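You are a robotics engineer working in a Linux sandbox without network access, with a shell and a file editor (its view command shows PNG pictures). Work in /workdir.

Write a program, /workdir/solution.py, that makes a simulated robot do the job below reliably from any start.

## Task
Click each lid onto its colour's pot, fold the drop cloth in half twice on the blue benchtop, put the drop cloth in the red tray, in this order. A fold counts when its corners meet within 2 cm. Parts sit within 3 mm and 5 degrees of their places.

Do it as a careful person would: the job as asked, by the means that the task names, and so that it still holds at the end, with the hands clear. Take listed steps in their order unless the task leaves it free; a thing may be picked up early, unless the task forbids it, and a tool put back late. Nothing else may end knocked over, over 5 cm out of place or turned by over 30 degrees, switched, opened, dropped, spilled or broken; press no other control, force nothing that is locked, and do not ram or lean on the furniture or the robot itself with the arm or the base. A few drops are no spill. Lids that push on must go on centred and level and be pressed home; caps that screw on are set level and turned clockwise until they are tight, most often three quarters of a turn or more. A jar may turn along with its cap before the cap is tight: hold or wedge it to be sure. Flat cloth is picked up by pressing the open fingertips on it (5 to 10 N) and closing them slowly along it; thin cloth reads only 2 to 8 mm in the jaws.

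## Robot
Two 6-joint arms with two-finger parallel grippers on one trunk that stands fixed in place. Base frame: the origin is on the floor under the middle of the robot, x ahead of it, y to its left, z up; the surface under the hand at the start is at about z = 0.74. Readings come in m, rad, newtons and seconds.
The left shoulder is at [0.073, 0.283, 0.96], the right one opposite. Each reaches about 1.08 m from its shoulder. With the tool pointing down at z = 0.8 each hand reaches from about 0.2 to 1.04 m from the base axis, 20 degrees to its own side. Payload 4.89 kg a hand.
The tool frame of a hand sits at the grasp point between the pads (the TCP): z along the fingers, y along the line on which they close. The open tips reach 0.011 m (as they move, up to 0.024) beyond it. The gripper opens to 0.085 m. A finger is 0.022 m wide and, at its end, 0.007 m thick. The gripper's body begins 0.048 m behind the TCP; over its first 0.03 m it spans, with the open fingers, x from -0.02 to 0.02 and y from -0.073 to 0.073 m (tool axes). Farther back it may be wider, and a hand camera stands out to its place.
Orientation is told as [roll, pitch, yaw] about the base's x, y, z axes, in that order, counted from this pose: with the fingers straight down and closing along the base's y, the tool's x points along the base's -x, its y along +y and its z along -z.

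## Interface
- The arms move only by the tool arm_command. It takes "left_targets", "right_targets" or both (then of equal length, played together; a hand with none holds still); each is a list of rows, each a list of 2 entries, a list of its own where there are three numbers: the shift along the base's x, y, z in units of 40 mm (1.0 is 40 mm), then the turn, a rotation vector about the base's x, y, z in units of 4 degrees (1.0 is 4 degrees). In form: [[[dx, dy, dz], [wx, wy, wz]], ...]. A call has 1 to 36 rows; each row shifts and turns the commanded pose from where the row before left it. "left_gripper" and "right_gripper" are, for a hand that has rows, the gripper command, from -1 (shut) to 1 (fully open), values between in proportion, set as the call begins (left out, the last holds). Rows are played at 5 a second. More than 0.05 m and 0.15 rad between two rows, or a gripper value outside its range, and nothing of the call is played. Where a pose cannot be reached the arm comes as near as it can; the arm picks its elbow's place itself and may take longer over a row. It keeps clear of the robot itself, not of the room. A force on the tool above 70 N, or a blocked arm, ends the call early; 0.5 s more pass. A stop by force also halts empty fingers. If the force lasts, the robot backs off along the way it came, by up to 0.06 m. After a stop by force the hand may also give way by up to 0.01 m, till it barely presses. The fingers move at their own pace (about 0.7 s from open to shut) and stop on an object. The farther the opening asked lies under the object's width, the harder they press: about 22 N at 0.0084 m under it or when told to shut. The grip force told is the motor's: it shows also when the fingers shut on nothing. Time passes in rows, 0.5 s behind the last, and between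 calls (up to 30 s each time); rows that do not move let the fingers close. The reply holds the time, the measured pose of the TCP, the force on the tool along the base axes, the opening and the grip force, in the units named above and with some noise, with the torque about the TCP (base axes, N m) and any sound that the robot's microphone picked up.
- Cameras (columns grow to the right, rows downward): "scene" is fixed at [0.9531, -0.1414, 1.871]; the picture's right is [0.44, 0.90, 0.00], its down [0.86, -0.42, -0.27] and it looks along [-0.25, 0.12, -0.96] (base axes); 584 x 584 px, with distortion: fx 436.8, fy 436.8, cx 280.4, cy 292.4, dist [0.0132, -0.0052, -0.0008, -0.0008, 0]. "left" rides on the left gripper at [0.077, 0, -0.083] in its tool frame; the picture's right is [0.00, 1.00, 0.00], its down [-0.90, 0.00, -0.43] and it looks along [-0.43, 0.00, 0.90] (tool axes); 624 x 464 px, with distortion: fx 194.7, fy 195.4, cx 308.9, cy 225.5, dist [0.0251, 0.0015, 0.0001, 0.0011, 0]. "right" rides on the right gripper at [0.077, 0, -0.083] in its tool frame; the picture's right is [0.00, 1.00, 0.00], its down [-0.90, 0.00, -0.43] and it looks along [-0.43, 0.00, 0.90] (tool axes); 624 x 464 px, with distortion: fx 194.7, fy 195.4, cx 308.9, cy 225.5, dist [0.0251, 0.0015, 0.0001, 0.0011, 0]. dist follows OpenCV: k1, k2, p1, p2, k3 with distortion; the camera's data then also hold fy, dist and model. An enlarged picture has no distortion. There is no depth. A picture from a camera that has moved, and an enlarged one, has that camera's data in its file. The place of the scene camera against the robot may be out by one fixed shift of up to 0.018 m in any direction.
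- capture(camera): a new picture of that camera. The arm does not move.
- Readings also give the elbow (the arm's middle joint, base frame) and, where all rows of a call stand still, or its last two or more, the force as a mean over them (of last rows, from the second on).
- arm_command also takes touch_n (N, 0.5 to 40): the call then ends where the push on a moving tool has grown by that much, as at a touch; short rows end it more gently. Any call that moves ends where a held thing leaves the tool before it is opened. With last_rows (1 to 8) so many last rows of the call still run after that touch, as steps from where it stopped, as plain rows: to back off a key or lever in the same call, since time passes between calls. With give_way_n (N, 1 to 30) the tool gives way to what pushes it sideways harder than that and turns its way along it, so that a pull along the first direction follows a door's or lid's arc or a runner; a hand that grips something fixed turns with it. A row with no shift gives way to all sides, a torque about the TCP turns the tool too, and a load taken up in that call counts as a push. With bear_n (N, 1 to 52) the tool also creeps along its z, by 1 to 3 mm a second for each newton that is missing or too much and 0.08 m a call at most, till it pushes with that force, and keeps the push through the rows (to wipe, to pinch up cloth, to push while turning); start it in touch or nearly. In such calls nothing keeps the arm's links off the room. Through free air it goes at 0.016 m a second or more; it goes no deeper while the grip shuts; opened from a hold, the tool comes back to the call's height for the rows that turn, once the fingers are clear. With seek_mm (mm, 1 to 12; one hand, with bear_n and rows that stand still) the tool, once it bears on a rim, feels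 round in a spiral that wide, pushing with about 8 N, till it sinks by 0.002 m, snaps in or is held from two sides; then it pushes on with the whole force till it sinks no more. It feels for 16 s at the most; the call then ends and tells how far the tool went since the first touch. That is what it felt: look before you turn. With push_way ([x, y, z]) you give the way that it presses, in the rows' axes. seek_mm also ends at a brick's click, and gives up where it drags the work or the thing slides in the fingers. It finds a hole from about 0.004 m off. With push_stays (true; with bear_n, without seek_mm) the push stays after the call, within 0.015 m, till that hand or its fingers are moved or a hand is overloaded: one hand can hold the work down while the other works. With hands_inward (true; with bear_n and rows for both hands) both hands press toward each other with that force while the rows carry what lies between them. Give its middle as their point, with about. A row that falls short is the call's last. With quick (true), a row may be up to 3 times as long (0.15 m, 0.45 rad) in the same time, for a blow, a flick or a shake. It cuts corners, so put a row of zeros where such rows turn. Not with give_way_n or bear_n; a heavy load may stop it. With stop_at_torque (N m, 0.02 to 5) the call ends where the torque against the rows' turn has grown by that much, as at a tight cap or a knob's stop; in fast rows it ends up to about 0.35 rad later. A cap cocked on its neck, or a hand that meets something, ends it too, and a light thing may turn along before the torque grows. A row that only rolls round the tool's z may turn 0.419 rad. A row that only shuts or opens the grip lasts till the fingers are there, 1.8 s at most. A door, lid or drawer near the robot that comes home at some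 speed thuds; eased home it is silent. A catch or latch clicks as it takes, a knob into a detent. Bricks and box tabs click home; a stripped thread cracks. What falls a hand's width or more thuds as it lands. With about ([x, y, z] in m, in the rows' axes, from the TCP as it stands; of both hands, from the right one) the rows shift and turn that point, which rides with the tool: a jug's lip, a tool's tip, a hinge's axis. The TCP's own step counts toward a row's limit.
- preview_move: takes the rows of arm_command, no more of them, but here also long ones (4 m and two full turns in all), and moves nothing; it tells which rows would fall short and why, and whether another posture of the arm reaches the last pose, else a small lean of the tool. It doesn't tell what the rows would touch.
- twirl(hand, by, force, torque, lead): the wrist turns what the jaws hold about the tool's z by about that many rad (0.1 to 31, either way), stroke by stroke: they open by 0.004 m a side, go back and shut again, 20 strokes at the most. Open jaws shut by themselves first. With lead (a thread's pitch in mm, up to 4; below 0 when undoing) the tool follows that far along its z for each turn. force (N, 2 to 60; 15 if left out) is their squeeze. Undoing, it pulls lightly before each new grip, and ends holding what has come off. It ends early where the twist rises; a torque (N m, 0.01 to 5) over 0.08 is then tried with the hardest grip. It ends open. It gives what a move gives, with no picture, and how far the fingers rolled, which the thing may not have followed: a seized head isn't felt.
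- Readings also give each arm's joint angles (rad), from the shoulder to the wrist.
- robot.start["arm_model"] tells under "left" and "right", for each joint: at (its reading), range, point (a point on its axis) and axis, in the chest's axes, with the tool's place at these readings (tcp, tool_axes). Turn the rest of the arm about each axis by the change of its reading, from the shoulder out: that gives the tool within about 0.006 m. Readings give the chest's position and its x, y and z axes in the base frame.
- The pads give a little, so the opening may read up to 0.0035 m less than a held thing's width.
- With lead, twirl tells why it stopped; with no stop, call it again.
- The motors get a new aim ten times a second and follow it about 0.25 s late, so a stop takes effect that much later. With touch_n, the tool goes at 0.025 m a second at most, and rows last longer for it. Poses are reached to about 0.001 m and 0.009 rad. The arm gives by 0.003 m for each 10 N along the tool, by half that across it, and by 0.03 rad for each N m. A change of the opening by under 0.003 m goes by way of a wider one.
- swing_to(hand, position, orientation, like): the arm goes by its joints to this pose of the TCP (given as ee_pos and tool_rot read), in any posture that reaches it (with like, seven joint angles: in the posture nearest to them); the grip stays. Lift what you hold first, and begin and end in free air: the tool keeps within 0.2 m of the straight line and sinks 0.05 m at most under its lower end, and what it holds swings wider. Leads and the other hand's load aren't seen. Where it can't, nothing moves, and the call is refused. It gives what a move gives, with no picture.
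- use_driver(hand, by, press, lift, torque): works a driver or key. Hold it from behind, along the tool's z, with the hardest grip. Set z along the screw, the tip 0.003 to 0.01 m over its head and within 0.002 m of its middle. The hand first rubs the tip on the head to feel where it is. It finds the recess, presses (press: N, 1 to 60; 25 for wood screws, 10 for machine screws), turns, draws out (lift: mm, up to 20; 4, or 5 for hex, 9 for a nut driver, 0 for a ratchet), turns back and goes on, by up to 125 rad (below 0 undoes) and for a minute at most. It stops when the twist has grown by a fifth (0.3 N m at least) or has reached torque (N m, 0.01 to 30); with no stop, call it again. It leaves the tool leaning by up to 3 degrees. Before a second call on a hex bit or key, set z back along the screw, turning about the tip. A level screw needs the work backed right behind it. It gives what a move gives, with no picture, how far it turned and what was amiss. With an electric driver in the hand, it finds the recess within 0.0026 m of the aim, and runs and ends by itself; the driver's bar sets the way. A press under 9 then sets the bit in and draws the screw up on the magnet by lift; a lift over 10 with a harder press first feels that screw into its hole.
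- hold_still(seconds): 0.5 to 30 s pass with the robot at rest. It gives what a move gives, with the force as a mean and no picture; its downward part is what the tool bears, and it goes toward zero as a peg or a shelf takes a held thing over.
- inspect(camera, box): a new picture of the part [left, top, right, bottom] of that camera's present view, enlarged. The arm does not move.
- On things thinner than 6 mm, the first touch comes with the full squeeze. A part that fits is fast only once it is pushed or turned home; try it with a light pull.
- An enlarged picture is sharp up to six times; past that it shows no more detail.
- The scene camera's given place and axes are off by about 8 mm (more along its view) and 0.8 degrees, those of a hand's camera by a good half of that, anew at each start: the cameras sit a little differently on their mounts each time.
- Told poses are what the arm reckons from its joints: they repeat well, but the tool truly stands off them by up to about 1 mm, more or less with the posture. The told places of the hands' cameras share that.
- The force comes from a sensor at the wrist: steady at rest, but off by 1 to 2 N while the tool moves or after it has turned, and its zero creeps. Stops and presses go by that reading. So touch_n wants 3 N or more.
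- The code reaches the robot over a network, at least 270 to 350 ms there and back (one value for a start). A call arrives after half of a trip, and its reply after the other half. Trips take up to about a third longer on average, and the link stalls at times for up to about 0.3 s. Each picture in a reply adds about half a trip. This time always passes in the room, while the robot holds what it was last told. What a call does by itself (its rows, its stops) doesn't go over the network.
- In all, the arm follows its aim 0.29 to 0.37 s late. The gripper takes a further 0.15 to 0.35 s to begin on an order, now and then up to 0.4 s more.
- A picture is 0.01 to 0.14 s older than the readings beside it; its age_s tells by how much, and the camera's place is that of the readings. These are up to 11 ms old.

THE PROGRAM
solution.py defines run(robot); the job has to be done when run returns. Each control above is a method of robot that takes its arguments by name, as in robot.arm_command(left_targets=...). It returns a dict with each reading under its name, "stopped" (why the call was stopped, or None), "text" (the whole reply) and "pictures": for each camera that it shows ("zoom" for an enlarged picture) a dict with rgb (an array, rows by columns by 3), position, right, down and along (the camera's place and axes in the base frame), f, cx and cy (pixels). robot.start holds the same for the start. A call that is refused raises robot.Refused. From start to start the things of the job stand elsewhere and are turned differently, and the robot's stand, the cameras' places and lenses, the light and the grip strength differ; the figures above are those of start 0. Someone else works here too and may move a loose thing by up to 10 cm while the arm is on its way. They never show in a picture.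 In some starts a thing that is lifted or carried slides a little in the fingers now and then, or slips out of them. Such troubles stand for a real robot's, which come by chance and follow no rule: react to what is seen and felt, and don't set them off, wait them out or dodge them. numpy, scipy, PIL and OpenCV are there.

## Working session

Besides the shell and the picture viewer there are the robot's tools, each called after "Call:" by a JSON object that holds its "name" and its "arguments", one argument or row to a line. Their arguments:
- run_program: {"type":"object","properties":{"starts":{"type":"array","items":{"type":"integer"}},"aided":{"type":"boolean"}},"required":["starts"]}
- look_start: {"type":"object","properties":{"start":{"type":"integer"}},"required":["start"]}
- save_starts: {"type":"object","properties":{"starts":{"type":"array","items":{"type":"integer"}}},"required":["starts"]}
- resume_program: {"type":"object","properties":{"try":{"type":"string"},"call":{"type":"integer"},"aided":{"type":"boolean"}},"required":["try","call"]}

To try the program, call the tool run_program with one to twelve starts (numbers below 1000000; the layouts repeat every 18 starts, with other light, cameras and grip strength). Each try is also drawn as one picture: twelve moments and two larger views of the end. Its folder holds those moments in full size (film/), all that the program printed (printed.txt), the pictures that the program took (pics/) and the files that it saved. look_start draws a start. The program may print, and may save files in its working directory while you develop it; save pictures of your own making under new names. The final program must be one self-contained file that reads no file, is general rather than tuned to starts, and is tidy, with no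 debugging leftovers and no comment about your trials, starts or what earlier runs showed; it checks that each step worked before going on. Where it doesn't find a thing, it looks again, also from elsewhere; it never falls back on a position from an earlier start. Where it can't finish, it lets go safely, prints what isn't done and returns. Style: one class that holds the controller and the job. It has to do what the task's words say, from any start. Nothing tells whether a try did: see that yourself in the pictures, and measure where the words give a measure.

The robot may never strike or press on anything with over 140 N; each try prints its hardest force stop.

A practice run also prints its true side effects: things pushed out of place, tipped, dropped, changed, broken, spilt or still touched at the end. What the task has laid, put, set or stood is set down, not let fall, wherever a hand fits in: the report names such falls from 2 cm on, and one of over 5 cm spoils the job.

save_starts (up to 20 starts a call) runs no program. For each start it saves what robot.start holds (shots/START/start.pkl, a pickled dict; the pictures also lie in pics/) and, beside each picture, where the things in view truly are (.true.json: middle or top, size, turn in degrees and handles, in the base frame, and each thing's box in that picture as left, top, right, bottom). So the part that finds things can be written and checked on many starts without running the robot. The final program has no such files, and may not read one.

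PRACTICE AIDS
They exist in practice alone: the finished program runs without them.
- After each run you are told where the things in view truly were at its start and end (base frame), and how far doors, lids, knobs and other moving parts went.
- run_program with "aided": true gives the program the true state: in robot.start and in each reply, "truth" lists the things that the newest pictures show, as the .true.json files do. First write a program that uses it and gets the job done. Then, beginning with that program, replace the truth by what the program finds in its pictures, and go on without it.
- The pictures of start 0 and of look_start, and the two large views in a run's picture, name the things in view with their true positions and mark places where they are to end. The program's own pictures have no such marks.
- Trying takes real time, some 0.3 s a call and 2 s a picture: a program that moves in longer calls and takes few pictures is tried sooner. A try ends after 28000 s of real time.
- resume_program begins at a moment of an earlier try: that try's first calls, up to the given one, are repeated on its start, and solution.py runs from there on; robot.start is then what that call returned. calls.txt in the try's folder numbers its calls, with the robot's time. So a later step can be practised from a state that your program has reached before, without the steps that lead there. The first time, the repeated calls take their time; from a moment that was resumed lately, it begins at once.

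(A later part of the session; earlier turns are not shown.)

View /tmp/m.png

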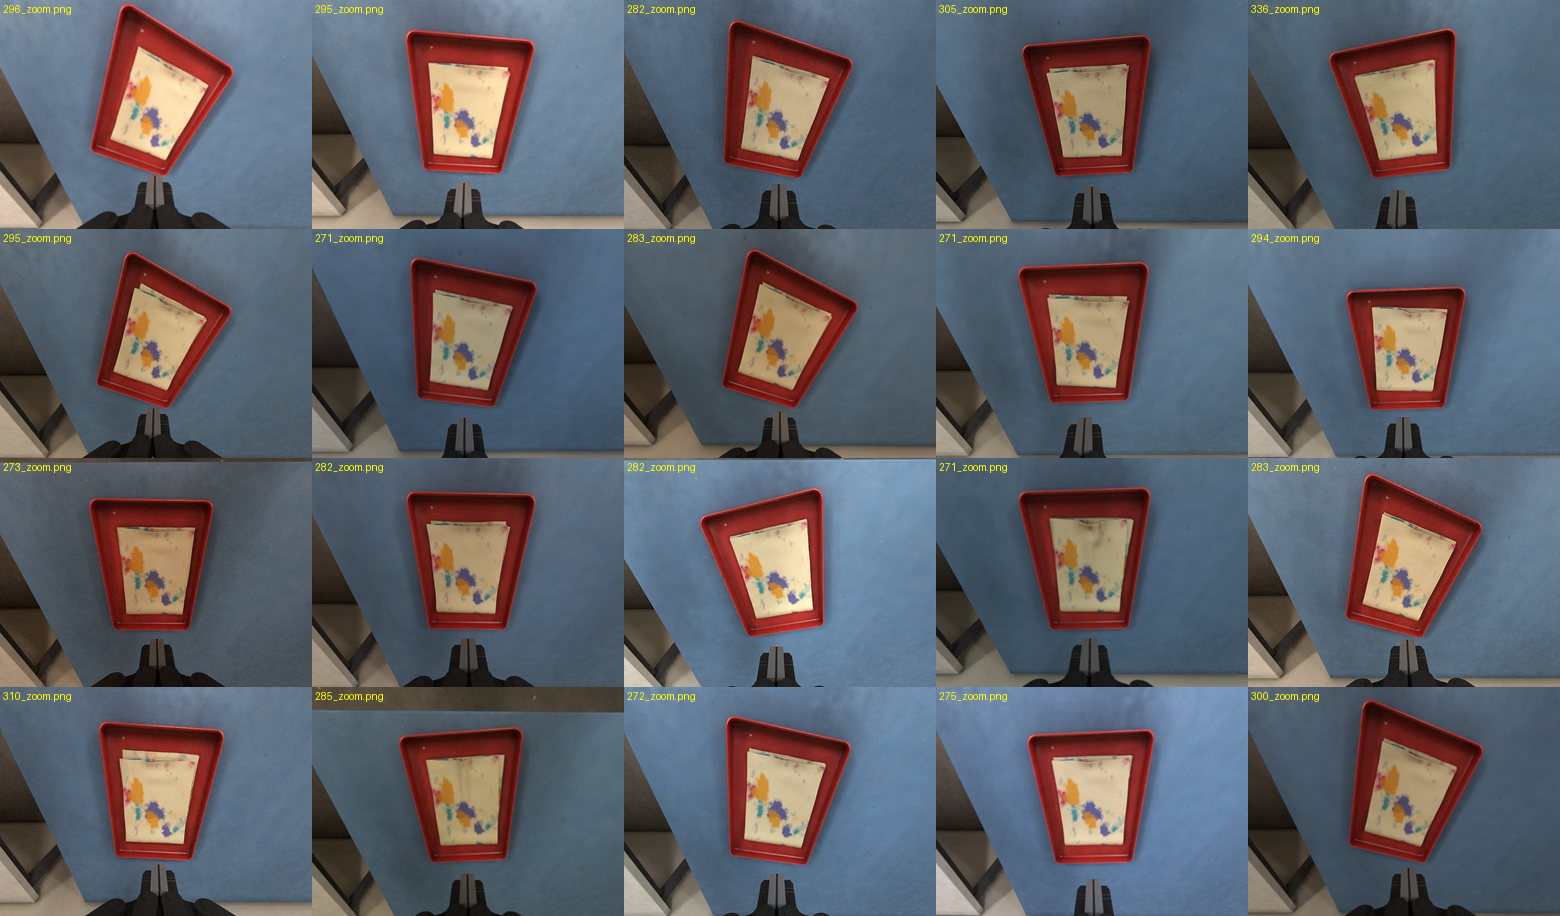

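```bash
cd /workdir && sed -n 1,420p solution.py
```

```text
"""Click the lids onto their pots, fold the drop cloth twice and lay it in the red tray."""
import cv2
import numpy as np
from scipy import ndimage
from scipy.optimize import least_squares, minimize
from scipy.spatial.transform import Rotation

X, Y, Z = np.eye(3)
SIDE = {"left": 1, "right": -1}
HANDS = tuple(SIDE)
STEPS = ("click the lids on", "fold the cloth", "fold it a second time", "put it in the tray")

# Sizes of the things and of the hand (m).
BENCH = 0.74
CLOTH_TOP = BENCH + 0.0015
LID_RADIUS, LID_HEIGHT = 0.020, 0.012
PAINT_RADIUS, POT_HEIGHT, POT_BASE = 0.0133, 0.0363, 0.006
SEAT = 0.028                                # a closed lid stands this much higher than a loose one
CLOTH_SIZE = (0.3, 0.4)
FOLDED_BREADTH, FOLDED_LENGTH = 0.152, 0.2
FOUR_LAYERS = 0.0035                        # the least that the twice folded cloth reads in the jaws
TRAY_SIZE, TRAY_HEIGHT, TRAY_FLOOR = (0.28, 0.21), 0.03, 0.004
TIP = 0.0243                                # shut fingertips beyond the TCP
CAMERA = np.array([0.077, 0.0, -0.083])     # hand camera in the tool frame
BENCH_COLOUR = np.array([92, 122, 156])     # in white light

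# Parts of a hand camera's picture that are enlarged.
WIDE = [104, 0, 520, 310]
CLOSE = [162, 70, 462, 294]


def unit(vector):
    return vector / np.linalg.norm(vector)


def level(point, z=BENCH):
    return np.array([point[0], point[1], z])


def turn(axis, degrees):
    return Rotation.from_rotvec(np.radians(degrees) * axis).as_matrix()


def heading(vector):
    return np.degrees(np.arctan2(vector[1], vector[0]))


def outside(corners, point):
    """How far a point lies outside an outline on the bench; negative within it."""
    return -cv2.pointPolygonTest(corners[:, :2].astype(np.float32), (float(point[0]), float(point[1])), True)


def alike(hue, other):
    """Whether two hues are close, or both so faint that they are black with some sheen."""
    return np.linalg.norm(hue - other) < 0.24 or max(np.linalg.norm(hue), np.linalg.norm(other)) < 0.4


def attitude(yaw=0.0, lean=0.0):
    """Tool axes with the fingers pointing down, leant forward and then turned about the vertical."""
    return turn(Z, yaw) @ turn(Y, -lean) @ np.diag([-1.0, 1.0, -1.0])


class Job:
    """The controller and the job. A pose is (place of the shut fingertips, tool axes)."""

    def __init__(self, robot):
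        self.robot = robot
        self.reply = robot.start
        self.aim = {hand: self.pose(hand) for hand in HANDS}
        self.mount_error = {camera: np.zeros(6) for camera in ("scene",) + HANDS}
        self.bench = self.cloth = self.tray = None      # corners: near right, near left, far left, far right
        self.pots = []
        self.to_do = STEPS

    # ------------------------------------------------------------------ moving

    def pose(self, hand):
        axes = Rotation.from_euler("xyz", self.reply[hand + "_tool_rot"]).as_matrix() @ attitude()
        return np.array(self.reply[hand + "_ee_pos"]) + TIP * axes[:, 2], axes

    def opening(self, hand):
        return self.reply[hand + "_opening"]

    @staticmethod
    def change(start, end):
        """The TCP's shift (m) and turn (rad) from one pose to another."""
        return (end[0] - start[0] - TIP * (end[1][:, 2] - start[1][:, 2]),
                Rotation.from_matrix(end[1] @ start[1].T).as_rotvec())

    def row(self, start, end):
        shift, twist = self.change(start, end)
        return [(shift / 0.04).tolist(), (np.degrees(twist) / 4).tolist()]

    def stands_at(self, hand, pose):
        shift, twist = self.change(self.pose(hand), pose)
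        return np.linalg.norm(shift) < 0.002 and np.linalg.norm(twist) < 0.02

    def play(self, paths, opening=None, **options):
        """Plays an equally long list of poses for each hand. False if the robot cut it short."""
        for first in range(0, max(map(len, paths.values())), 36):
            call = dict(options)
            for hand, path in paths.items():
                poses = [self.aim[hand]] + path[first:first + 36]
                call[hand + "_targets"] = [self.row(*pair) for pair in zip(poses, poses[1:])]
                if opening is not None:
                    call[hand + "_gripper"] = float(opening / 0.0425 - 1)
            self.reply = self.robot.arm_command(**call)
            cut = bool(self.reply["stopped"]) or "out of reach" in self.reply["text"]
            for hand, path in paths.items():
                last = path[first:first + 36][-1]
                self.aim[hand] = last if not cut and self.stands_at(hand, last) else self.pose(hand)
            if cut:
                return False
        return True

    def move(self, *waypoints, opening=None, step=0.04, rest=0, **options):
        """Goes straight from waypoint to waypoint (each a pose by hand), at most a step in each row."""
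        paths = {hand: [self.aim[hand]] for hand in waypoints[0]}
        for waypoint in waypoints:
            changes = {hand: self.change(path[-1], waypoint[hand]) for hand, path in paths.items()}
            rows = 1 + int(max(max(np.linalg.norm(shift) / step, np.linalg.norm(twist) / 0.13)
                               for shift, twist in changes.values()))
            for hand, path in paths.items():
                place, axes = path[-1]
                path += [(place + part * (waypoint[hand][0] - place),
                          Rotation.from_rotvec(part * changes[hand][1]).as_matrix() @ axes)
                         for part in np.arange(1, rows + 1) / rows]
        return self.play({hand: path[1:] + path[-1:] * rest for hand, path in paths.items()}, opening, **options)

    def shifted(self, hands, shift):
        return {hand: (self.aim[hand][0] + shift, self.aim[hand][1]) for hand in hands}

    def travel(self, poses, opening=None):
        """Moves through free air, above everything on the bench, and comes to rest."""
        def raised(some):
            return {hand: (level(some[hand][0], max(some[hand][0][2], BENCH + 0.06)), some[hand][1]) for hand in poses}

        arrived = self.move(raised(self.aim), raised(poses), poses, opening=opening, rest=1)
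        if arrived and not all(self.stands_at(hand, pose) for hand, pose in poses.items()):
            arrived = self.move(poses, rest=1)
        return arrived

    def park(self, *hands):
        """Takes the hands out of the scene camera's view of the bench."""
        poses = {hand: (np.array([0.42, 0.55 * SIDE[hand], 1.0]), attitude()) for hand in hands}
        poses = {hand: pose for hand, pose in poses.items() if not self.stands_at(hand, pose)}
        if poses:
            self.travel(poses)

    def reaches(self, hand, pose):
        """Whether the arm gets there with a little to spare."""
        farther = pose[0] + 0.012 * X, pose[1]
        reply = self.robot.preview_move(**{hand + "_targets": [self.row(self.aim[hand], farther)]})
        return hand + " hand would fall short" not in reply["text"]

    def first_in_reach(self, hand, pose_for, choices):
        """The first of the choices whose pose the arm reaches, else the last."""
        return next((choice for choice in choices[:-1] if self.reaches(hand, pose_for(choice))), choices[-1])

    def hand_for(self, pose):
        """The right hand if it gets there, else the left. The other one makes room."""
        self.park("left")
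        if self.reaches("right", pose):
            return "right"
        self.park("right")
        return "left"

    # ------------------------------------------------------------------ pictures

    def look(self, camera, part=None):
        if part is None:
            return self.prepare(camera, self.robot.capture(camera=camera)["pictures"][camera])
        return self.prepare(camera, self.robot.inspect(camera=camera, box=part)["pictures"]["zoom"])

    def look_from_above(self, middle, half):
        """The scene camera's enlarged picture of a square of the bench."""
        whole = dict(self.robot.start["pictures"]["scene"], camera="scene", mount=np.eye(3))
        columns, rows = self.project(whole, self.grid(level(middle), half, half, half))
        size = np.array(np.shape(whole["rgb"])[1::-1])
        first = np.clip([columns.min(), rows.min()], 0, size - 100)
        last = np.clip([columns.max(), rows.max()], 100, size)
        return self.look("scene", [int(side) for side in (*first, *last)])

    def look_by_hand(self, hand, target, distance, yaw=0.0):
        """Brings the hand's camera before the target, with the fingers shut and out of the way."""
        def pose(lean):
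            axes = attitude(yaw, lean)
            return level(target) - distance * attitude(yaw, lean + 8)[:, 2] + axes @ (TIP * Z - CAMERA), axes

        self.travel({hand: pose(self.first_in_reach(hand, pose, (12, 22, 32)))}, 0.0)
        return self.look(hand, WIDE)

    def prepare(self, camera, picture):
        """Adds what later steps need: the mount's axes and log colours relative to the bench's."""
        log = np.log(cv2.GaussianBlur(np.asarray(picture["rgb"], np.float32), (0, 0), 0.6) + 8)
        some = cv2.blur(log, (3, 3))[::3, ::3].reshape(-1, 3)
        blueness = some[:, 2] - some[:, 0]
        counts, steps = np.histogram(blueness, np.arange(0, 0.75, 0.02), weights=np.exp(8 * blueness.clip(0, 0.3)))
        commonest = steps[np.argmax(ndimage.gaussian_filter1d(counts, 1))] + 0.01
        apart = np.abs(blueness - commonest)
        bench = np.median(some[apart <= apart.min() + 0.04], axis=0)
        mount = self.pose(camera)[1] if camera in HANDS else np.eye(3)
        return dict(picture, camera=camera, mount=mount, tone=log - bench)

    def viewpoint(self, picture):
        """The camera's place and axes (as rows), with the error of its mount taken out."""
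        shift, twist = self.mount_error[picture["camera"]].reshape(2, 3) @ picture["mount"].T
        axes = np.array([picture["right"], picture["down"], picture["along"]])
        return picture["position"] + shift, Rotation.from_rotvec(twist).apply(axes)

    def project(self, picture, points):
        eye, axes = self.viewpoint(picture)
        local = (points - eye) @ axes.T
        depth = np.maximum(local[..., 2], 1e-3)
        x, y = np.clip(local[..., 0] / depth, -4, 4), np.clip(local[..., 1] / depth, -4, 4)
        k1, k2, p1, p2, k3 = picture.get("dist", np.zeros(5))
        r2 = x * x + y * y
        radial = 1 + r2 * (k1 + r2 * (k2 + r2 * k3))
        x, y = (x * radial + 2 * p1 * x * y + p2 * (r2 + 2 * x * x),
                y * radial + 2 * p2 * x * y + p1 * (r2 + 2 * y * y))
        return picture["cx"] + picture["f"] * x, picture["cy"] + picture.get("fy", picture["f"]) * y

    def tones(self, picture, points):
        """The colours seen at a two-dimensional array of points; NaN outside the picture."""
        columns, rows = self.project(picture, points)
        return cv2.remap(picture["tone"], columns.astype(np.float32), rows.astype(np.float32),
                         cv2.INTER_LINEAR, borderValue=(np.nan,) * 3)

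    @staticmethod
    def grid(middle, half_u, half_v, step, u=X):
        """A level array of points: rows advance along u, columns to its left."""
        along, across = (step * np.arange(-round(half / step), round(half / step) + 1) for half in (half_u, half_v))
        return middle + along[:, None, None] * u + across[None, :, None] * np.cross(Z, u)

    def fit_mounts(self, pictures, middle):
        """Finds the mount errors at which all pictures agree on where the cloth's paint spots lie."""
        step, patch, search = 0.001, 18, 40
        points = self.grid(level(middle, CLOTH_TOP), 0.19, 0.24, step)
        flats = [cv2.GaussianBlur(np.nan_to_num(self.tones(p, points)), (0, 0), 1.2) for p in pictures]
        border = patch + search
        inner = flats[0].mean(axis=2)[border:-border, border:-border]
        features = cv2.goodFeaturesToTrack(inner, 60, 0.01, 22, blockSize=15)
        if features is None:
            return False
        sightings = []
        for spot, (j, i) in enumerate(features[:, 0].astype(int) + border):
            template = flats[0][i - patch:i + patch + 1, j - patch:j + patch + 1]
            for index, flat in enumerate(flats):
                match = cv2.matchTemplate(flat[i - border:i + border + 1, j - border:j + border + 1],
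                                          template, cv2.TM_CCOEFF_NORMED)
                if match.max() > 0.9:
                    sightings.append((spot, index, points[i, j] + step * level(self.summit(match) - search, 0)))
        spots, indices, places = map(np.array, zip(*sightings))
        cameras = list(self.mount_error)
        owner = np.array([cameras.index(pictures[k]["camera"]) for k in indices])
        mounts = np.array([pictures[k]["mount"] for k in indices])
        eyes = np.array([pictures[k]["position"] for k in indices])
        usual = np.outer([1.0, 0.6, 0.6], [0.01] * 3 + [0.012] * 3)

        def disagreement(scaled):
            errors = (scaled.reshape(3, 6) * usual)[owner]
            origins = eyes + np.einsum("nij,nj->ni", mounts, errors[:, :3])
            rays = Rotation.from_rotvec(np.einsum("nij,nj->ni", mounts, errors[:, 3:])).apply(places - eyes)
            hits = (origins + rays * ((CLOTH_TOP - origins[:, 2]) / rays[:, 2])[:, None])[:, :2]
            means = np.column_stack([np.bincount(spots, c) / np.bincount(spots) for c in hits.T])
            return np.r_[(hits - means[spots]).ravel() / 0.0005, scaled]

        rough = least_squares(disagreement, np.zeros(18), loss="soft_l1")
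        fine = least_squares(disagreement, rough.x, loss="cauchy")
        self.mount_error = dict(zip(cameras, fine.x.reshape(3, 6) * usual))
        agreeing = np.linalg.norm(fine.fun[:-18].reshape(-1, 2), axis=1) < 2
        return np.bincount(indices[agreeing], minlength=len(pictures)).min() >= 8

    @staticmethod
    def summit(score):
        """The row and column of the highest score, to a fraction of a cell."""
        i, j = np.clip(np.unravel_index(np.argmax(score), score.shape), 1, np.array(score.shape) - 2)
        lines = np.array([score[i - 1:i + 2, j], score[i, j - 1:j + 2]])
        bend = np.maximum(2 * lines[:, 1] - lines[:, 0] - lines[:, 2], 1e-9)
        return np.array([i, j]) + np.clip((lines[:, 2] - lines[:, 0]) / (2 * bend), -1, 1)

    # ------------------------------------------------------------------ finding lids and pots

    @staticmethod
    def unshaded(tone):
        """A colour with its brightness played down, so that shade counts for little."""
        return tone - 0.7 * tone.mean(axis=-1, keepdims=True)

    @staticmethod
    def hue(tone):
        """A unit vector for a strong colour and about zero for black, whatever the sheen on it."""
        colour = np.exp(tone) * BENCH_COLOUR
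        chroma = colour - colour.mean()
        return chroma / max(np.linalg.norm(chroma), 40)

    def circles(self, picture, middle, half, radius):
        """Rough middles of round outlines of this radius, at the height of the given middle."""
        step = 0.0015
        points = self.grid(middle, half, half, step)
        flat = cv2.GaussianBlur(np.nan_to_num(self.unshaded(self.tones(picture, points))), (0, 0), 0.8)
        du, dv = np.gradient(flat, axis=(0, 1))
        uu, vv, uv = (du * du).sum(axis=2), (dv * dv).sum(axis=2), (du * dv).sum(axis=2)
        offsets = self.grid(np.zeros(3), radius + 0.004, radius + 0.004, step)
        ring = np.exp(-((np.linalg.norm(offsets, axis=2) - radius) / step) ** 2)
        angle = 2 * np.arctan2(offsets[..., 1], offsets[..., 0])
        score = sum(cv2.filter2D(part / (uu + vv + 0.002), -1, ring * wave(angle) / ring.sum())
                    for part, wave in ((uu - vv, np.cos), (2 * uv, np.sin)))
        peaks = (score > 0.4) & (score == ndimage.maximum_filter(score, round(2 * radius / step)))
        return points[peaks][np.argsort(-score[peaks])]

    def fit_disc(self, picture, top, radius, height=0.0):
        """Fits the outline of a standing cylinder of one colour: (middle of its top, colour, share seen)."""
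        angles = np.radians(np.arange(0, 360, 5))
        normals = np.column_stack([np.cos(angles), np.sin(angles), 0 * angles])
        eye = self.viewpoint(picture)[0]
        for span in (0.005, 0.0025):
            inside = np.nan_to_num(self.tones(picture, top + normals[:, None] * np.linspace(0.2, 0.75, 6)[:, None] * radius))
            tone = np.median(inside, axis=(0, 1))
            facing = normals @ (eye - top) > radius
            radii = radius + span * np.linspace(-1.5, 1.5, 31)
            rays = (top - height * facing[:, None] * Z)[:, None] + normals[:, None] * radii[:, None]
            change = np.nan_to_num(self.unshaded(self.tones(picture, rays) - tone))
            ground = change[np.arange(len(rays)), 18 + np.linalg.norm(change[:, 18:], axis=2).argmax(axis=1)]
            beyond = np.clip(np.einsum("nrc,nc->nr", change, ground) / ((ground ** 2).sum(axis=1)[:, None] + 0.01), 0, 1)
            rise = ndimage.gaussian_filter1d(beyond, 1.5, axis=1, order=1).clip(0)
            shifts = self.grid(np.zeros(3), span, span, span / 10)
            score = sum(np.interp(radius + shifts @ normal, radii, row) for normal, row in zip(normals, rise))
            top = top + level(self.summit(score) - 10, 0) * span / 10
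        edged = np.mean(beyond[:, 15:24].max(axis=1) - beyond[:, :8].max(axis=1) > 0.5)
        even = np.mean(np.linalg.norm((np.exp(inside) - np.exp(tone)) * BENCH_COLOUR, axis=2) < 25)
        return top, self.hue(tone), edged * even

    # ------------------------------------------------------------------ finding bench, cloth and tray

    def surfaces(self, picture, points):
        """Masks that tell what is seen at the points."""
        tone = cv2.GaussianBlur(self.tones(picture, points), (3, 3), 0)
        light, warm, red = tone.mean(axis=2), tone[..., 0] - tone[..., 2], tone[..., 0] - tone[..., 1]
        tinge = red - 0.52 * warm               # zero from the bench's blue through its glare to white
        bench = (np.abs(tinge) < 0.06) & (warm > -0.15) & (warm < 0.38) & (light > -0.9)
        tray = (red > 0.85) & (red > 0.72 * warm) & (light < 0.25)
        cream = (light > 0.05) & (warm > 0.47) & (tinge < -0.02) & (np.abs(red - 0.31) < 0.17)
        paint = (light > -0.3) & (np.abs(tinge) > 0.06) | (light > 0.1) & (warm > 0.64)
        ceiling = np.percentile(picture["tone"][::4, ::4, 0], 99)
        overexposed = (tone[..., 0] > ceiling - 0.12) & (light > 0.35) & (tinge < -0.015)
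        return {"bench": bench & ~overexposed, "tray": tray, "cream": cream, "cloth": cream | overexposed | paint & ~tray}

    @staticmethod
    def box(mask, points, least_area):
        """The rectangle round a mask's main parts (near right, near left, far left, far right), or None."""
        labels, count = ndimage.label(ndimage.binary_opening(mask, np.ones((3, 3))))
        areas = np.bincount(labels.ravel())[1:] * np.sum((points[1, 0] - points[0, 0]) ** 2)
        if count == 0 or areas.max() < least_area:
            return None
        kept = points[np.isin(labels, 1 + np.flatnonzero(areas > 0.15 * areas.max()))]
        corners = cv2.boxPoints(cv2.minAreaRect(kept[:, :2].astype(np.float32)))
        order = np.argsort([-heading(c) for c in corners - corners.mean(axis=0)])
        corners = np.array([level(c) for c in corners[order]])
        return np.roll(corners, -np.argmax([unit(side)[1] for side in np.roll(corners, -1, axis=0) - corners]), axis=0)

    @staticmethod
    def frame(corners):
        """A four-sided outline's forward and leftward axes, its depth and its width."""
        across = corners[1] + corners[2] - corners[0] - corners[3]
        u = np.cross(unit(across), Z)
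        return u, unit(across), (corners[2] + corners[3] - corners[0] - corners[1]) @ u / 2, np.linalg.norm(across) / 2

    def cloth_corner(self, picture, corner, way_a, way_b, span=0.015):
        """A corner from the two edges that run away from it along the given ways, or None."""
        for inward, along in ((way_a, way_b), (way_b, way_a), (way_a, way_b)):
            points = self.grid(level(corner, CLOTH_TOP) + 0.04 * along, span + 0.005, 0.03, 0.001, -inward)
            share = self.surfaces(picture, points)["cloth"].mean(axis=1)
            edge = int(np.argmax(np.cumsum(share - 0.4)))
            if not 2 < edge < len(share) - 3:
                return None
            corner = corner - inward * 0.001 * (edge + 1 - len(share) // 2)
        return corner

    def find_bench(self, picture):
        """The corners of as much as is in view of the bench, which the robot faces squarely."""
        points = self.grid(level([1.0, 0.0]), 0.7, 1.1, 0.004)
        blue = self.surfaces(picture, points)["bench"]
        if blue.mean() < 0.05:
            return None
        rows, columns = (np.flatnonzero(count > 0.3 * count.max())[[0, -1]] for count in (blue.sum(axis=1), blue.sum(axis=0)))
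        return points[rows[[0, 0, 1, 1]], columns[[0, 1, 1, 0]]]

    def find_front(self, picture, y):
        """Sets the bench's front edge exactly, from a near picture of it."""
        points = self.grid(level([self.bench[0, 0], y]), 0.03, 0.2, 0.001)
        share = self.surfaces(picture, points)["bench"].mean(axis=1)
        if share.max() > 0.1 > 2 * share.min():
            self.bench[:2, 0] = points[np.argmax(share > share.max() / 2), 0, 0]

    def find_cloth(self, picture):
        """The corners of the cloth, open or folded, if all of it is in view."""
        points = self.bench_grid(CLOTH_TOP, 0.1)
        corners = self.box(self.surfaces(picture, points)["cream"], points, 0.008)
        if corners is None or not self.in_view(picture, corners):
            return None
        fine = [self.cloth_corner(picture, c, unit(corners[k - 1] - c), unit(corners[k - 3] - c))
                for k, c in enumerate(corners)]
        return np.array([c if f is None else f for c, f in zip(corners, fine)])

    def find_tray(self, picture):
        """The tray's corners. What looks red both at its foot and at its rim is its footprint."""
        foot, rim = self.bench_grid(BENCH + 0.004, 0.35), self.bench_grid(BENCH + TRAY_HEIGHT, 0.35)
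        corners = self.box(self.surfaces(picture, foot)["tray"] & self.surfaces(picture, rim)["tray"], foot, 0.006)
        if corners is None or np.abs(np.sort(self.frame(corners)[2:]) - np.sort(TRAY_SIZE)).max() > 0.02:
            return None
        return corners

    def bench_grid(self, z, beyond_ends):
        u, _, depth, width = self.frame(self.bench)
        return self.grid(level(self.bench.mean(axis=0), z), depth / 2 + 0.05, width / 2 + beyond_ends, 0.002, u)

    def in_view(self, picture, corners):
        middle = corners.mean(axis=0)
        return bool(np.isfinite(self.tones(picture, middle + 1.02 * (corners - middle)[None])).all())
```

```bash
cd /workdir && sed -n 421,760p solution.py
```

```text
    # ------------------------------------------------------------------ getting to know the bench

    def search(self, find, what, hand, guess):
        """Looks where a thing should be, then from above, then along the bench."""
        if guess is not None:
            found = find(self.look_by_hand(hand, guess.mean(axis=0), 0.36))
            if found is not None:
                return found
        self.park(*HANDS)
        found = find(self.look("scene"))
        for y in (-0.5, -0.25, 0.0, 0.25):
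            if found is None:
                found = find(self.look_by_hand(hand, [0.8, y], 0.42, 60 * (y - 0.4 * SIDE[hand])))
        if found is None:
            raise RuntimeError(f"{what} is nowhere to be seen")
        return found

    def survey(self):
        """Finds bench, cloth and tray, and sets the three cameras right against the cloth's pattern."""
        self.bench = self.search(self.find_bench, "the bench", "right", None)
        self.cloth = self.search(self.find_cloth, "the cloth", "right", None)
        for _ in range(2):
            self.mount_error = {camera: np.zeros(6) for camera in self.mount_error}
            middle = self.cloth.mean(axis=0)
            self.park(*HANDS)
            pictures = [self.look_from_above(middle, 0.25)]
            for hand, side in SIDE.items():
                pictures += [self.look_by_hand(hand, middle - 0.02 * X + 0.07 * side * Y, distance, side * yaw)
                             for distance, yaw in ((0.27, 50), (0.17, -10), (0.27, -70))]
                self.park(hand)
            if self.fit_mounts(pictures, middle):
                self.bench = self.search(self.find_bench, "the bench", "right", None)
                self.tray = self.search(self.find_tray, "the tray", "right", None)
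                self.bench[[0, 3], 1] = min(self.bench[0, 1], *self.tray[:, 1])
                self.cloth = self.search(self.find_cloth, "the cloth", "right", None)
                return
            self.cloth = self.search(self.find_cloth, "the cloth", "right", None)
        raise RuntimeError("the cameras do not agree on where the cloth lies")

    # ------------------------------------------------------------------ lids

    def discs(self, views, z, radius, height, least):
        """The round things of one kind in pictures of squares of the bench, the clearest first."""
        fits = [self.fit_disc(picture, rough, radius, height)
                for picture, middle in views for rough in self.circles(picture, level(middle, z), 0.28, radius)]
        found = []
        for place, hue, share in sorted(fits, key=lambda fit: -fit[2]):
            if share > least and all(np.linalg.norm(place - other["place"]) > 0.03 for other in found):
                found.append({"place": place, "hue": hue, "share": share})
        return found

    def disc_near(self, picture, last_place, colour, radius, height):
        """The exact place of a lid or pot of this colour if it is still about where it was, else None."""
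        for rough in self.circles(picture, last_place, 0.05, radius):
            place, hue, share = self.fit_disc(picture, rough, radius, height)
            if share > 0.55 and alike(hue, colour) and np.linalg.norm(place - last_place) < 0.025:
                return place
        return None

    def find_lids_and_pots(self, by_hand):
        """Brings the list of pots up to date and returns the lids that lie loose."""
        squares = [self.bench[0] + part * (self.bench[1] - self.bench[0]) + 0.24 * X for part in (0.8, 0.5)]
        if by_hand:
            views = [(self.look_by_hand("left", middle - 0.05 * X, 0.42), middle) for middle in squares]
        else:
            self.park(*HANDS)
            views = [(self.look_from_above(middle, 0.28), middle) for middle in squares]
        for seen in self.discs(views, BENCH + POT_HEIGHT, PAINT_RADIUS, 0.0, 0.7)[::-1]:
            if outside(self.cloth, seen["place"]) > 0:
                pot = self.pot_for(seen)
                if pot is None:
                    self.pots.append(dict(seen, closed=False))
                elif seen["share"] > 0.85 or not pot["closed"]:
                    pot.update(place=seen["place"], closed=False)
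        return [lid for lid in self.discs(views, BENCH + LID_HEIGHT, LID_RADIUS, LID_HEIGHT, 0.45)
                if not any(alike(lid["hue"], pot["hue"]) if pot["closed"]
                           else np.linalg.norm(level(lid["place"]) - level(pot["place"])) < 0.03 for pot in self.pots)]

    def pot_for(self, thing):
        return next((pot for pot in self.pots if alike(pot["hue"], thing["hue"])), None)

    def free_yaw(self, place, others):
        """The turn of the hand at which the open fingers keep clear of cloth, pots and other lids."""
        def merit(yaw):
            fingers = [level(place) + turn(Z, yaw) @ [x, y, 0] for x in (-0.013, 0, 0.011) for y in (-0.036, 0.036)]
            rooms = [outside(self.cloth, finger) for finger in fingers]
            for things, radius in ((others, LID_RADIUS + 0.003), (self.pots, 0.045)):
                rooms += [np.linalg.norm(finger - level(thing["place"])) - radius for finger in fingers for thing in things]
            return min(*rooms, 0.012) - abs(yaw) * 3e-5

        return max(range(-90, 91, 10), key=merit)

    def close_pot(self, lid, pot, others):
        """Takes the lid to its pot and presses it on. False if things were not as seen or it did not click."""
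        hand, yaw = "left", self.free_yaw(lid["place"], others)
        beyond = pot["place"] + 0.033 * X
        lean = self.first_in_reach(hand, lambda lean: (beyond + 0.02 * Z, attitude(0, lean)), (12, 18, 24, 30))

        def at(place, rise, yaw=0.0):
            """The pose that holds a lid level over this place, risen so far from the bench."""
            return {hand: (level(place, BENCH + 0.0005 + 0.011 * np.sin(np.radians(lean)) + rise), attitude(yaw, lean))}

        if not self.travel(at(lid["place"], 0.056, yaw), 0.054):
            return False
        home = self.disc_near(self.look(hand, CLOSE), lid["place"], pot["hue"], LID_RADIUS, LID_HEIGHT)
        if home is None:
            return False
        self.move(at(home, 0.03, yaw), step=0.015)
        if not self.move(at(home, 0.0, yaw), step=0.005, rest=1, touch_n=8):
            return False
        self.move(at(home, 0.0, yaw), opening=0.025)
        if not self.holds_lid(hand):
            self.move(self.shifted([hand], 0), opening=0.054)
            return False
        self.move(at(home, 0.046, yaw), at(beyond, 0.046), step=0.03, rest=1)
        mouth = self.disc_near(self.look(hand, CLOSE), pot["place"], pot["hue"], PAINT_RADIUS, 0.0)
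        if mouth is not None and self.holds_lid(hand):
            self.move(at(mouth, 0.045), step=0.02, rest=1)
            pot.update(place=mouth, closed=self.holds_lid(hand) and self.press_home(hand, at(mouth, SEAT - 0.008)))
        if not pot["closed"] and self.holds_lid(hand):
            self.move(at(self.aim[hand][0], 0.048), step=0.02)
            self.move(at(home, 0.046, yaw), at(home, 0.025, yaw), step=0.03)
            self.move(at(home, 0.0, yaw), step=0.003, touch_n=4)
        slipped = not (pot["closed"] or self.holds_lid(hand))
        self.move(self.shifted([hand], 0), opening=0.049)
        self.move(self.shifted([hand], 0.035 * Z), step=0.02)
        if slipped:
            print("Looking again, since a lid slipped out of the fingers.")
            self.retrieve(pot, self.aim[hand][0])
        return pot["closed"]

    def holds_lid(self, hand):
        return abs(self.opening(hand) - 2 * LID_RADIUS) < 0.004

    def press_home(self, hand, below):
        """Touches down and presses. True if the lid clicked."""
        for step, force in ((0.002, 4), (0.001, 15)):
            self.move(below, step=step, touch_n=force)
            if "snap" in self.reply["text"]:
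                return True
        return False

    def close_pots(self):
        fruitless = 0
        while fruitless < 6:
            lids = self.find_lids_and_pots(by_hand=fruitless % 2 == 1)
            if self.pots and all(pot["closed"] for pot in self.pots) and (not lids or fruitless > 2):
                return
            fruitless += 1
            while lids:
                lid = lids.pop(0)
                pot = self.pot_for(lid)
                if pot is not None and not pot["closed"] and self.close_pot(lid, pot, lids):
                    fruitless = 0
            if fruitless in (2, 4):
                for pot in [pot for pot in self.pots if not pot["closed"]]:
                    self.retrieve(pot, pot["place"])
        raise RuntimeError("a lid or its pot was not found, or the lid would not click on")

    # ------------------------------------------------------------------ a lid that has slipped out

    def silhouette(self, picture, middle, axes, height):
        """The outline in a picture of a cylinder as wide as a lid."""
        angles = np.radians(np.arange(0, 360, 6))
        rims = np.column_stack([np.cos(angles), np.sin(angles), np.resize([-0.5, 0.5], len(angles))])
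        pixels = self.project(picture, middle + rims * [LID_RADIUS + 0.0007, LID_RADIUS + 0.0007, height + 0.0014] @ axes.T)
        return cv2.convexHull(np.column_stack(pixels).astype(np.float32))[:, 0]

    def signs_of(self, picture, own_pot):
        """For each pixel: 1 where it shows this pot's lid, -1 where not, near 0 where a pot may hide or mimic it."""
        colour = np.exp(picture["tone"]) * BENCH_COLOUR
        light = colour.mean(axis=2, keepdims=True)
        hue = (colour - light) / np.maximum(np.linalg.norm(colour - light, axis=2, keepdims=True), 0.5 * light + 10)
        rivals = [0.65 * self.hue(np.zeros(3))] + [pot["hue"] for pot in self.pots if pot is not own_pot]
        own = np.argmin([np.linalg.norm(hue - some, axis=2) for some in [own_pot["hue"]] + rivals], axis=0) == 0
        if np.linalg.norm(own_pot["hue"]) < 0.6:
            own &= light[..., 0] < 100
        signs = np.where(own, 1.0, -1.0)
        for pot in self.pots:
            outline = self.silhouette(picture, level(pot["place"], BENCH + 0.023), np.eye(3), 0.034)
            covered = cv2.fillConvexPoly(np.zeros(own.shape, np.uint8), outline.round().astype(np.int32), 1) > 0
            signs[covered & (~own | (pot is own_pot))] = -0.1
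        return signs

    def likeliest(self, pictures, pot, near, half):
        """The rough place of this pot's lid, however it lies."""
        points = self.grid(level(near, BENCH + 0.018), half, half, 0.002)
        votes = sum(np.nan_to_num(self.tones(dict(picture, tone=self.signs_of(picture, pot)), points)).clip(0)
                    for picture in pictures)
        lid_sized = cv2.GaussianBlur(votes, (0, 0), 5) - cv2.GaussianBlur(votes, (0, 0), 15)
        votes = lid_sized - 0.5 * np.linalg.norm(points - near, axis=2)
        ranked = points.reshape(-1, 3)[np.argsort(-votes, axis=None)]
        return next(place for place in ranked if outside(self.cloth, place) > 0 > outside(self.bench, place) + 0.01)

    def fit_lid(self, pictures, pot, near):
        """The middle and the upward axis of this pot's lid, which rests on the bench or the pots' base, or None."""
        sums = [np.cumsum(cv2.GaussianBlur(self.signs_of(picture, pot), (0, 0), 1.5), axis=1) for picture in pictures]
        near = self.likeliest(pictures, pot, near, 0.1)

        def lying(guess):
            axes = Rotation.from_rotvec(level(guess[3:], 0)).as_matrix()
            height = LID_RADIUS * np.linalg.norm(axes[:2, 2]) + LID_HEIGHT / 2 * abs(axes[2, 2])
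            return level(near + 0.02 * guess[:3], BENCH + POT_BASE * (1 + np.sin(3 * guess[2])) / 2 + height), axes

        def misfit(guess):
            area = 0.0
            for picture, row_sums in zip(pictures, sums):
                outline = self.silhouette(picture, *lying(guess), LID_HEIGHT)
                rises = (np.roll(outline[:, 1], -1) - np.roll(outline[:, 1], 1)) / 2
                pixel = np.linalg.norm(near - picture["position"]) / picture["f"]
                area += ndimage.map_coordinates(row_sums, outline.T[::-1], order=1, mode="nearest") @ rises * pixel ** 2
            return -area / len(pictures) / (np.pi * LID_RADIUS ** 2)

        guesses = [np.zeros(5)] + [np.r_[0, 0, 0, 1.1 * turn(Z, yaw)[:2, 0]] for yaw in range(0, 360, 45)]
        best = min((minimize(misfit, guess, method="Nelder-Mead", tol=0.01,
                             options={"initial_simplex": guess + 0.3 * np.eye(6, 5)}) for guess in guesses),
                   key=lambda fit: fit.fun)
        middle, axes = lying(best.x)
        return (middle, axes[:, 2] * np.sign(axes[2, 2])) if best.fun < -0.15 else None

    def free_spot(self, lids):
        """A clear place before the pots that both hands reach."""
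        def merit(spot):
            rooms = [np.linalg.norm(spot - level(lid["place"])) - LID_RADIUS for lid in lids]
            return min(*rooms, outside(self.cloth, spot), 0.05) - 0.03 * spot[1]

        middle = level([self.bench[0, 0] + 0.12, np.mean([pot["place"][1] for pot in self.pots])])
        return max(self.grid(middle, 0.04, 0.16, 0.01).reshape(-1, 3), key=merit)

    def lay_flat(self, middle, axis, spot):
        """Takes a lid that stands on edge by its top, which clears the pots, and tips it over on the spot."""
        hand, yaw = "left", heading(axis) % 180 - 90
        top = middle + 0.016 * unit(Z - axis[2] * axis)
        top[2] = BENCH + max((0.041 if pot["closed"] else 0.0372 for pot in self.pots
                              if np.linalg.norm(pot["place"] - top) < 0.046), default=0.031)
        lean = self.first_in_reach(hand, lambda lean: (top + 0.04 * Z, turn(Y, -lean) @ attitude(yaw)), (0, 10, 20))
        axes = turn(Y, -lean) @ attitude(yaw)
        self.travel({hand: (top + 0.02 * Z, axes)}, 0.034)
        self.move({hand: (top, axes)}, step=0.004, rest=1, touch_n=5)
        self.move(self.shifted([hand], 0), opening=0.004)
        self.move(self.shifted([hand], 0.042 * Z), step=0.01)
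        if self.opening(hand) > 0.007:
            self.move({hand: (spot - 0.02 * Y + 0.082 * Z, attitude())}, step=0.02)
            self.move({hand: (spot + 0.045 * Z, turn(X, -40) @ attitude())}, step=0.02, rest=1)
            self.move(self.shifted([hand], -0.013 * Z), step=0.003, touch_n=4)
        self.move(self.shifted([hand], 0), opening=0.026)
        self.move(self.shifted([hand], 0.015 * Y), self.shifted([hand], 0.02 * Y + 0.05 * Z), step=0.01)

    def lift_off(self, middle, yaw, spot):
        """Takes a lid that leans on something by its sides and sets it down on the spot."""
        hand = "left"

        def at(place, height):
            return {hand: (level(place, BENCH + height), attitude(yaw))}

        self.move(self.shifted([hand], 0.04 * Z), step=0.02)
        self.travel(at(middle, 0.05), 0.049)
        self.move(at(middle, POT_BASE), step=0.004, touch_n=5)
        if self.aim[hand][0][2] < BENCH + 0.02:
            self.move(self.shifted([hand], 0.001 * Z), opening=0.03)
        if self.holds_lid(hand):
            self.move(at(middle, 0.052), at(spot, 0.052), at(spot, 0.02), step=0.015, rest=1)
            self.move(at(spot, 0.0), step=0.003, touch_n=4)
        self.move(self.shifted([hand], 0), opening=0.049)

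    def set_right(self, middle, axis, spot, others):
        """Feels how the lid lies. True if flat and right way up. Else it is lifted off what it leans on or,
        with its hollow up, taken to the spot on spread fingers and turned over."""
        hand = "left"
        lean = self.first_in_reach(hand, lambda lean: (middle + 0.05 * Z, attitude(0, lean)), (0, 10, 20))
        heel = 0.011 * np.sin(np.radians(lean))

        def at(place, height):
            return {hand: (level(place, BENCH + heel + height), attitude(0, lean))}

        self.travel(at(middle, 0.045), 0.0)
        self.move(at(middle, -0.002), step=0.003, touch_n=4)
        felt = self.aim[hand][0][2] - heel - BENCH
        if felt > LID_HEIGHT + 0.002:
            self.lift_off(middle, self.free_yaw(middle, others + [{"place": middle - 0.07 * axis}]), spot)
            return False
        if felt > min(middle[2] - BENCH, LID_HEIGHT - 0.002):
            return True
        self.move(self.shifted([hand], 0.0015 * Z), opening=0.032, rest=8)
        for pot in 3 * self.pots:                           # edge away from the pots before lifting
            away = level(middle - pot["place"], 0)
            middle = middle + unit(away) * max(0, (0.044 if pot["closed"] else 0.041) - np.linalg.norm(away)) / 2
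        self.move(at(middle, 0.014), at(middle, 0.047), at(spot, 0.047), at(spot, 0.015), step=0.008, rest=1)
        self.move(at(spot, 0.002), step=0.003, touch_n=4)
        self.move(self.shifted([hand], 0), opening=0.004)
        self.turn_over(spot)
        return False

    def turn_over(self, place):
        """Rolls an upturned lid over in two quarter turns. Between them it stands on edge within the open fingers."""
        hand, flat, on_edge = "left", LID_HEIGHT / 2, LID_RADIUS

        def at(roll, turned, height):
            """The pose that holds the level lid by the fingers' lower corners, turned about the lid's middle."""
            axes = turn(X, roll) @ attitude(90)
            tip = axes @ [-0.011 * np.sign(roll), 0, 0.001] - 0.005 * Z
            return {hand: (level(place, BENCH + height) + turn(X, turned) @ tip, turn(X, turned) @ axes)}

        if not (self.travel(at(-55, 0, 0.03), 0.054) and self.move(at(-55, 0, flat), step=0.005, touch_n=8)):
            return
        for roll, turned, before, after in ((-55, 0, flat, on_edge), (35, -90, on_edge, flat)):
            self.move(at(roll, turned, before), rest=1)
            self.move(at(roll, turned, before), opening=0.03)
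            if self.holds_lid(hand):
                self.move(at(roll, turned, 0.028), at(roll, turned + 90, 0.028), step=0.01, rest=2)
                self.move(at(roll, turned + 90, after), step=0.003, touch_n=4)
            self.move(self.shifted([hand], 0), opening=0.05)

    def retrieve(self, pot, near):
        """Finds this pot's lid however it lies and, where need be, lays it flat and right way up."""
        for _ in range(5):
            others = [lid for lid in self.find_lids_and_pots(by_hand=False) if self.pot_for(lid) is not pot]
            near = self.likeliest([self.look_from_above(near, 0.35)], pot, near, 0.35)
            found = self.fit_lid([self.look_by_hand("left", near, 0.19, yaw) for yaw in (70, 0, -70)], pot, near)
            if found is None:
                return
            (middle, axis), spot = found, self.free_spot(others)
            if axis[2] < 0.7:
                self.lay_flat(middle, axis, spot)
            elif self.set_right(middle, axis, spot, others):
                return

    # ------------------------------------------------------------------ handling cloth

    def holds_cloth(self, *hands):
        return all(self.opening(hand) > 0.001 for hand in hands)

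    @staticmethod
    def over(poses, opening, height):
        """The poses at which the lowest edges of the open fingertips stand this high over the bench."""
        short = TIP - np.interp(opening, (0.021, 0.042, 0.051, 0.064, 0.085), (0.0245, 0.0225, 0.021, 0.0182, 0.011))
        return {hand: (level(place, BENCH + height - short + 0.011 * abs(axes[2, 0])), axes)
                for hand, (place, axes) in poses.items()}

    def hover(self, poses, opening):
```

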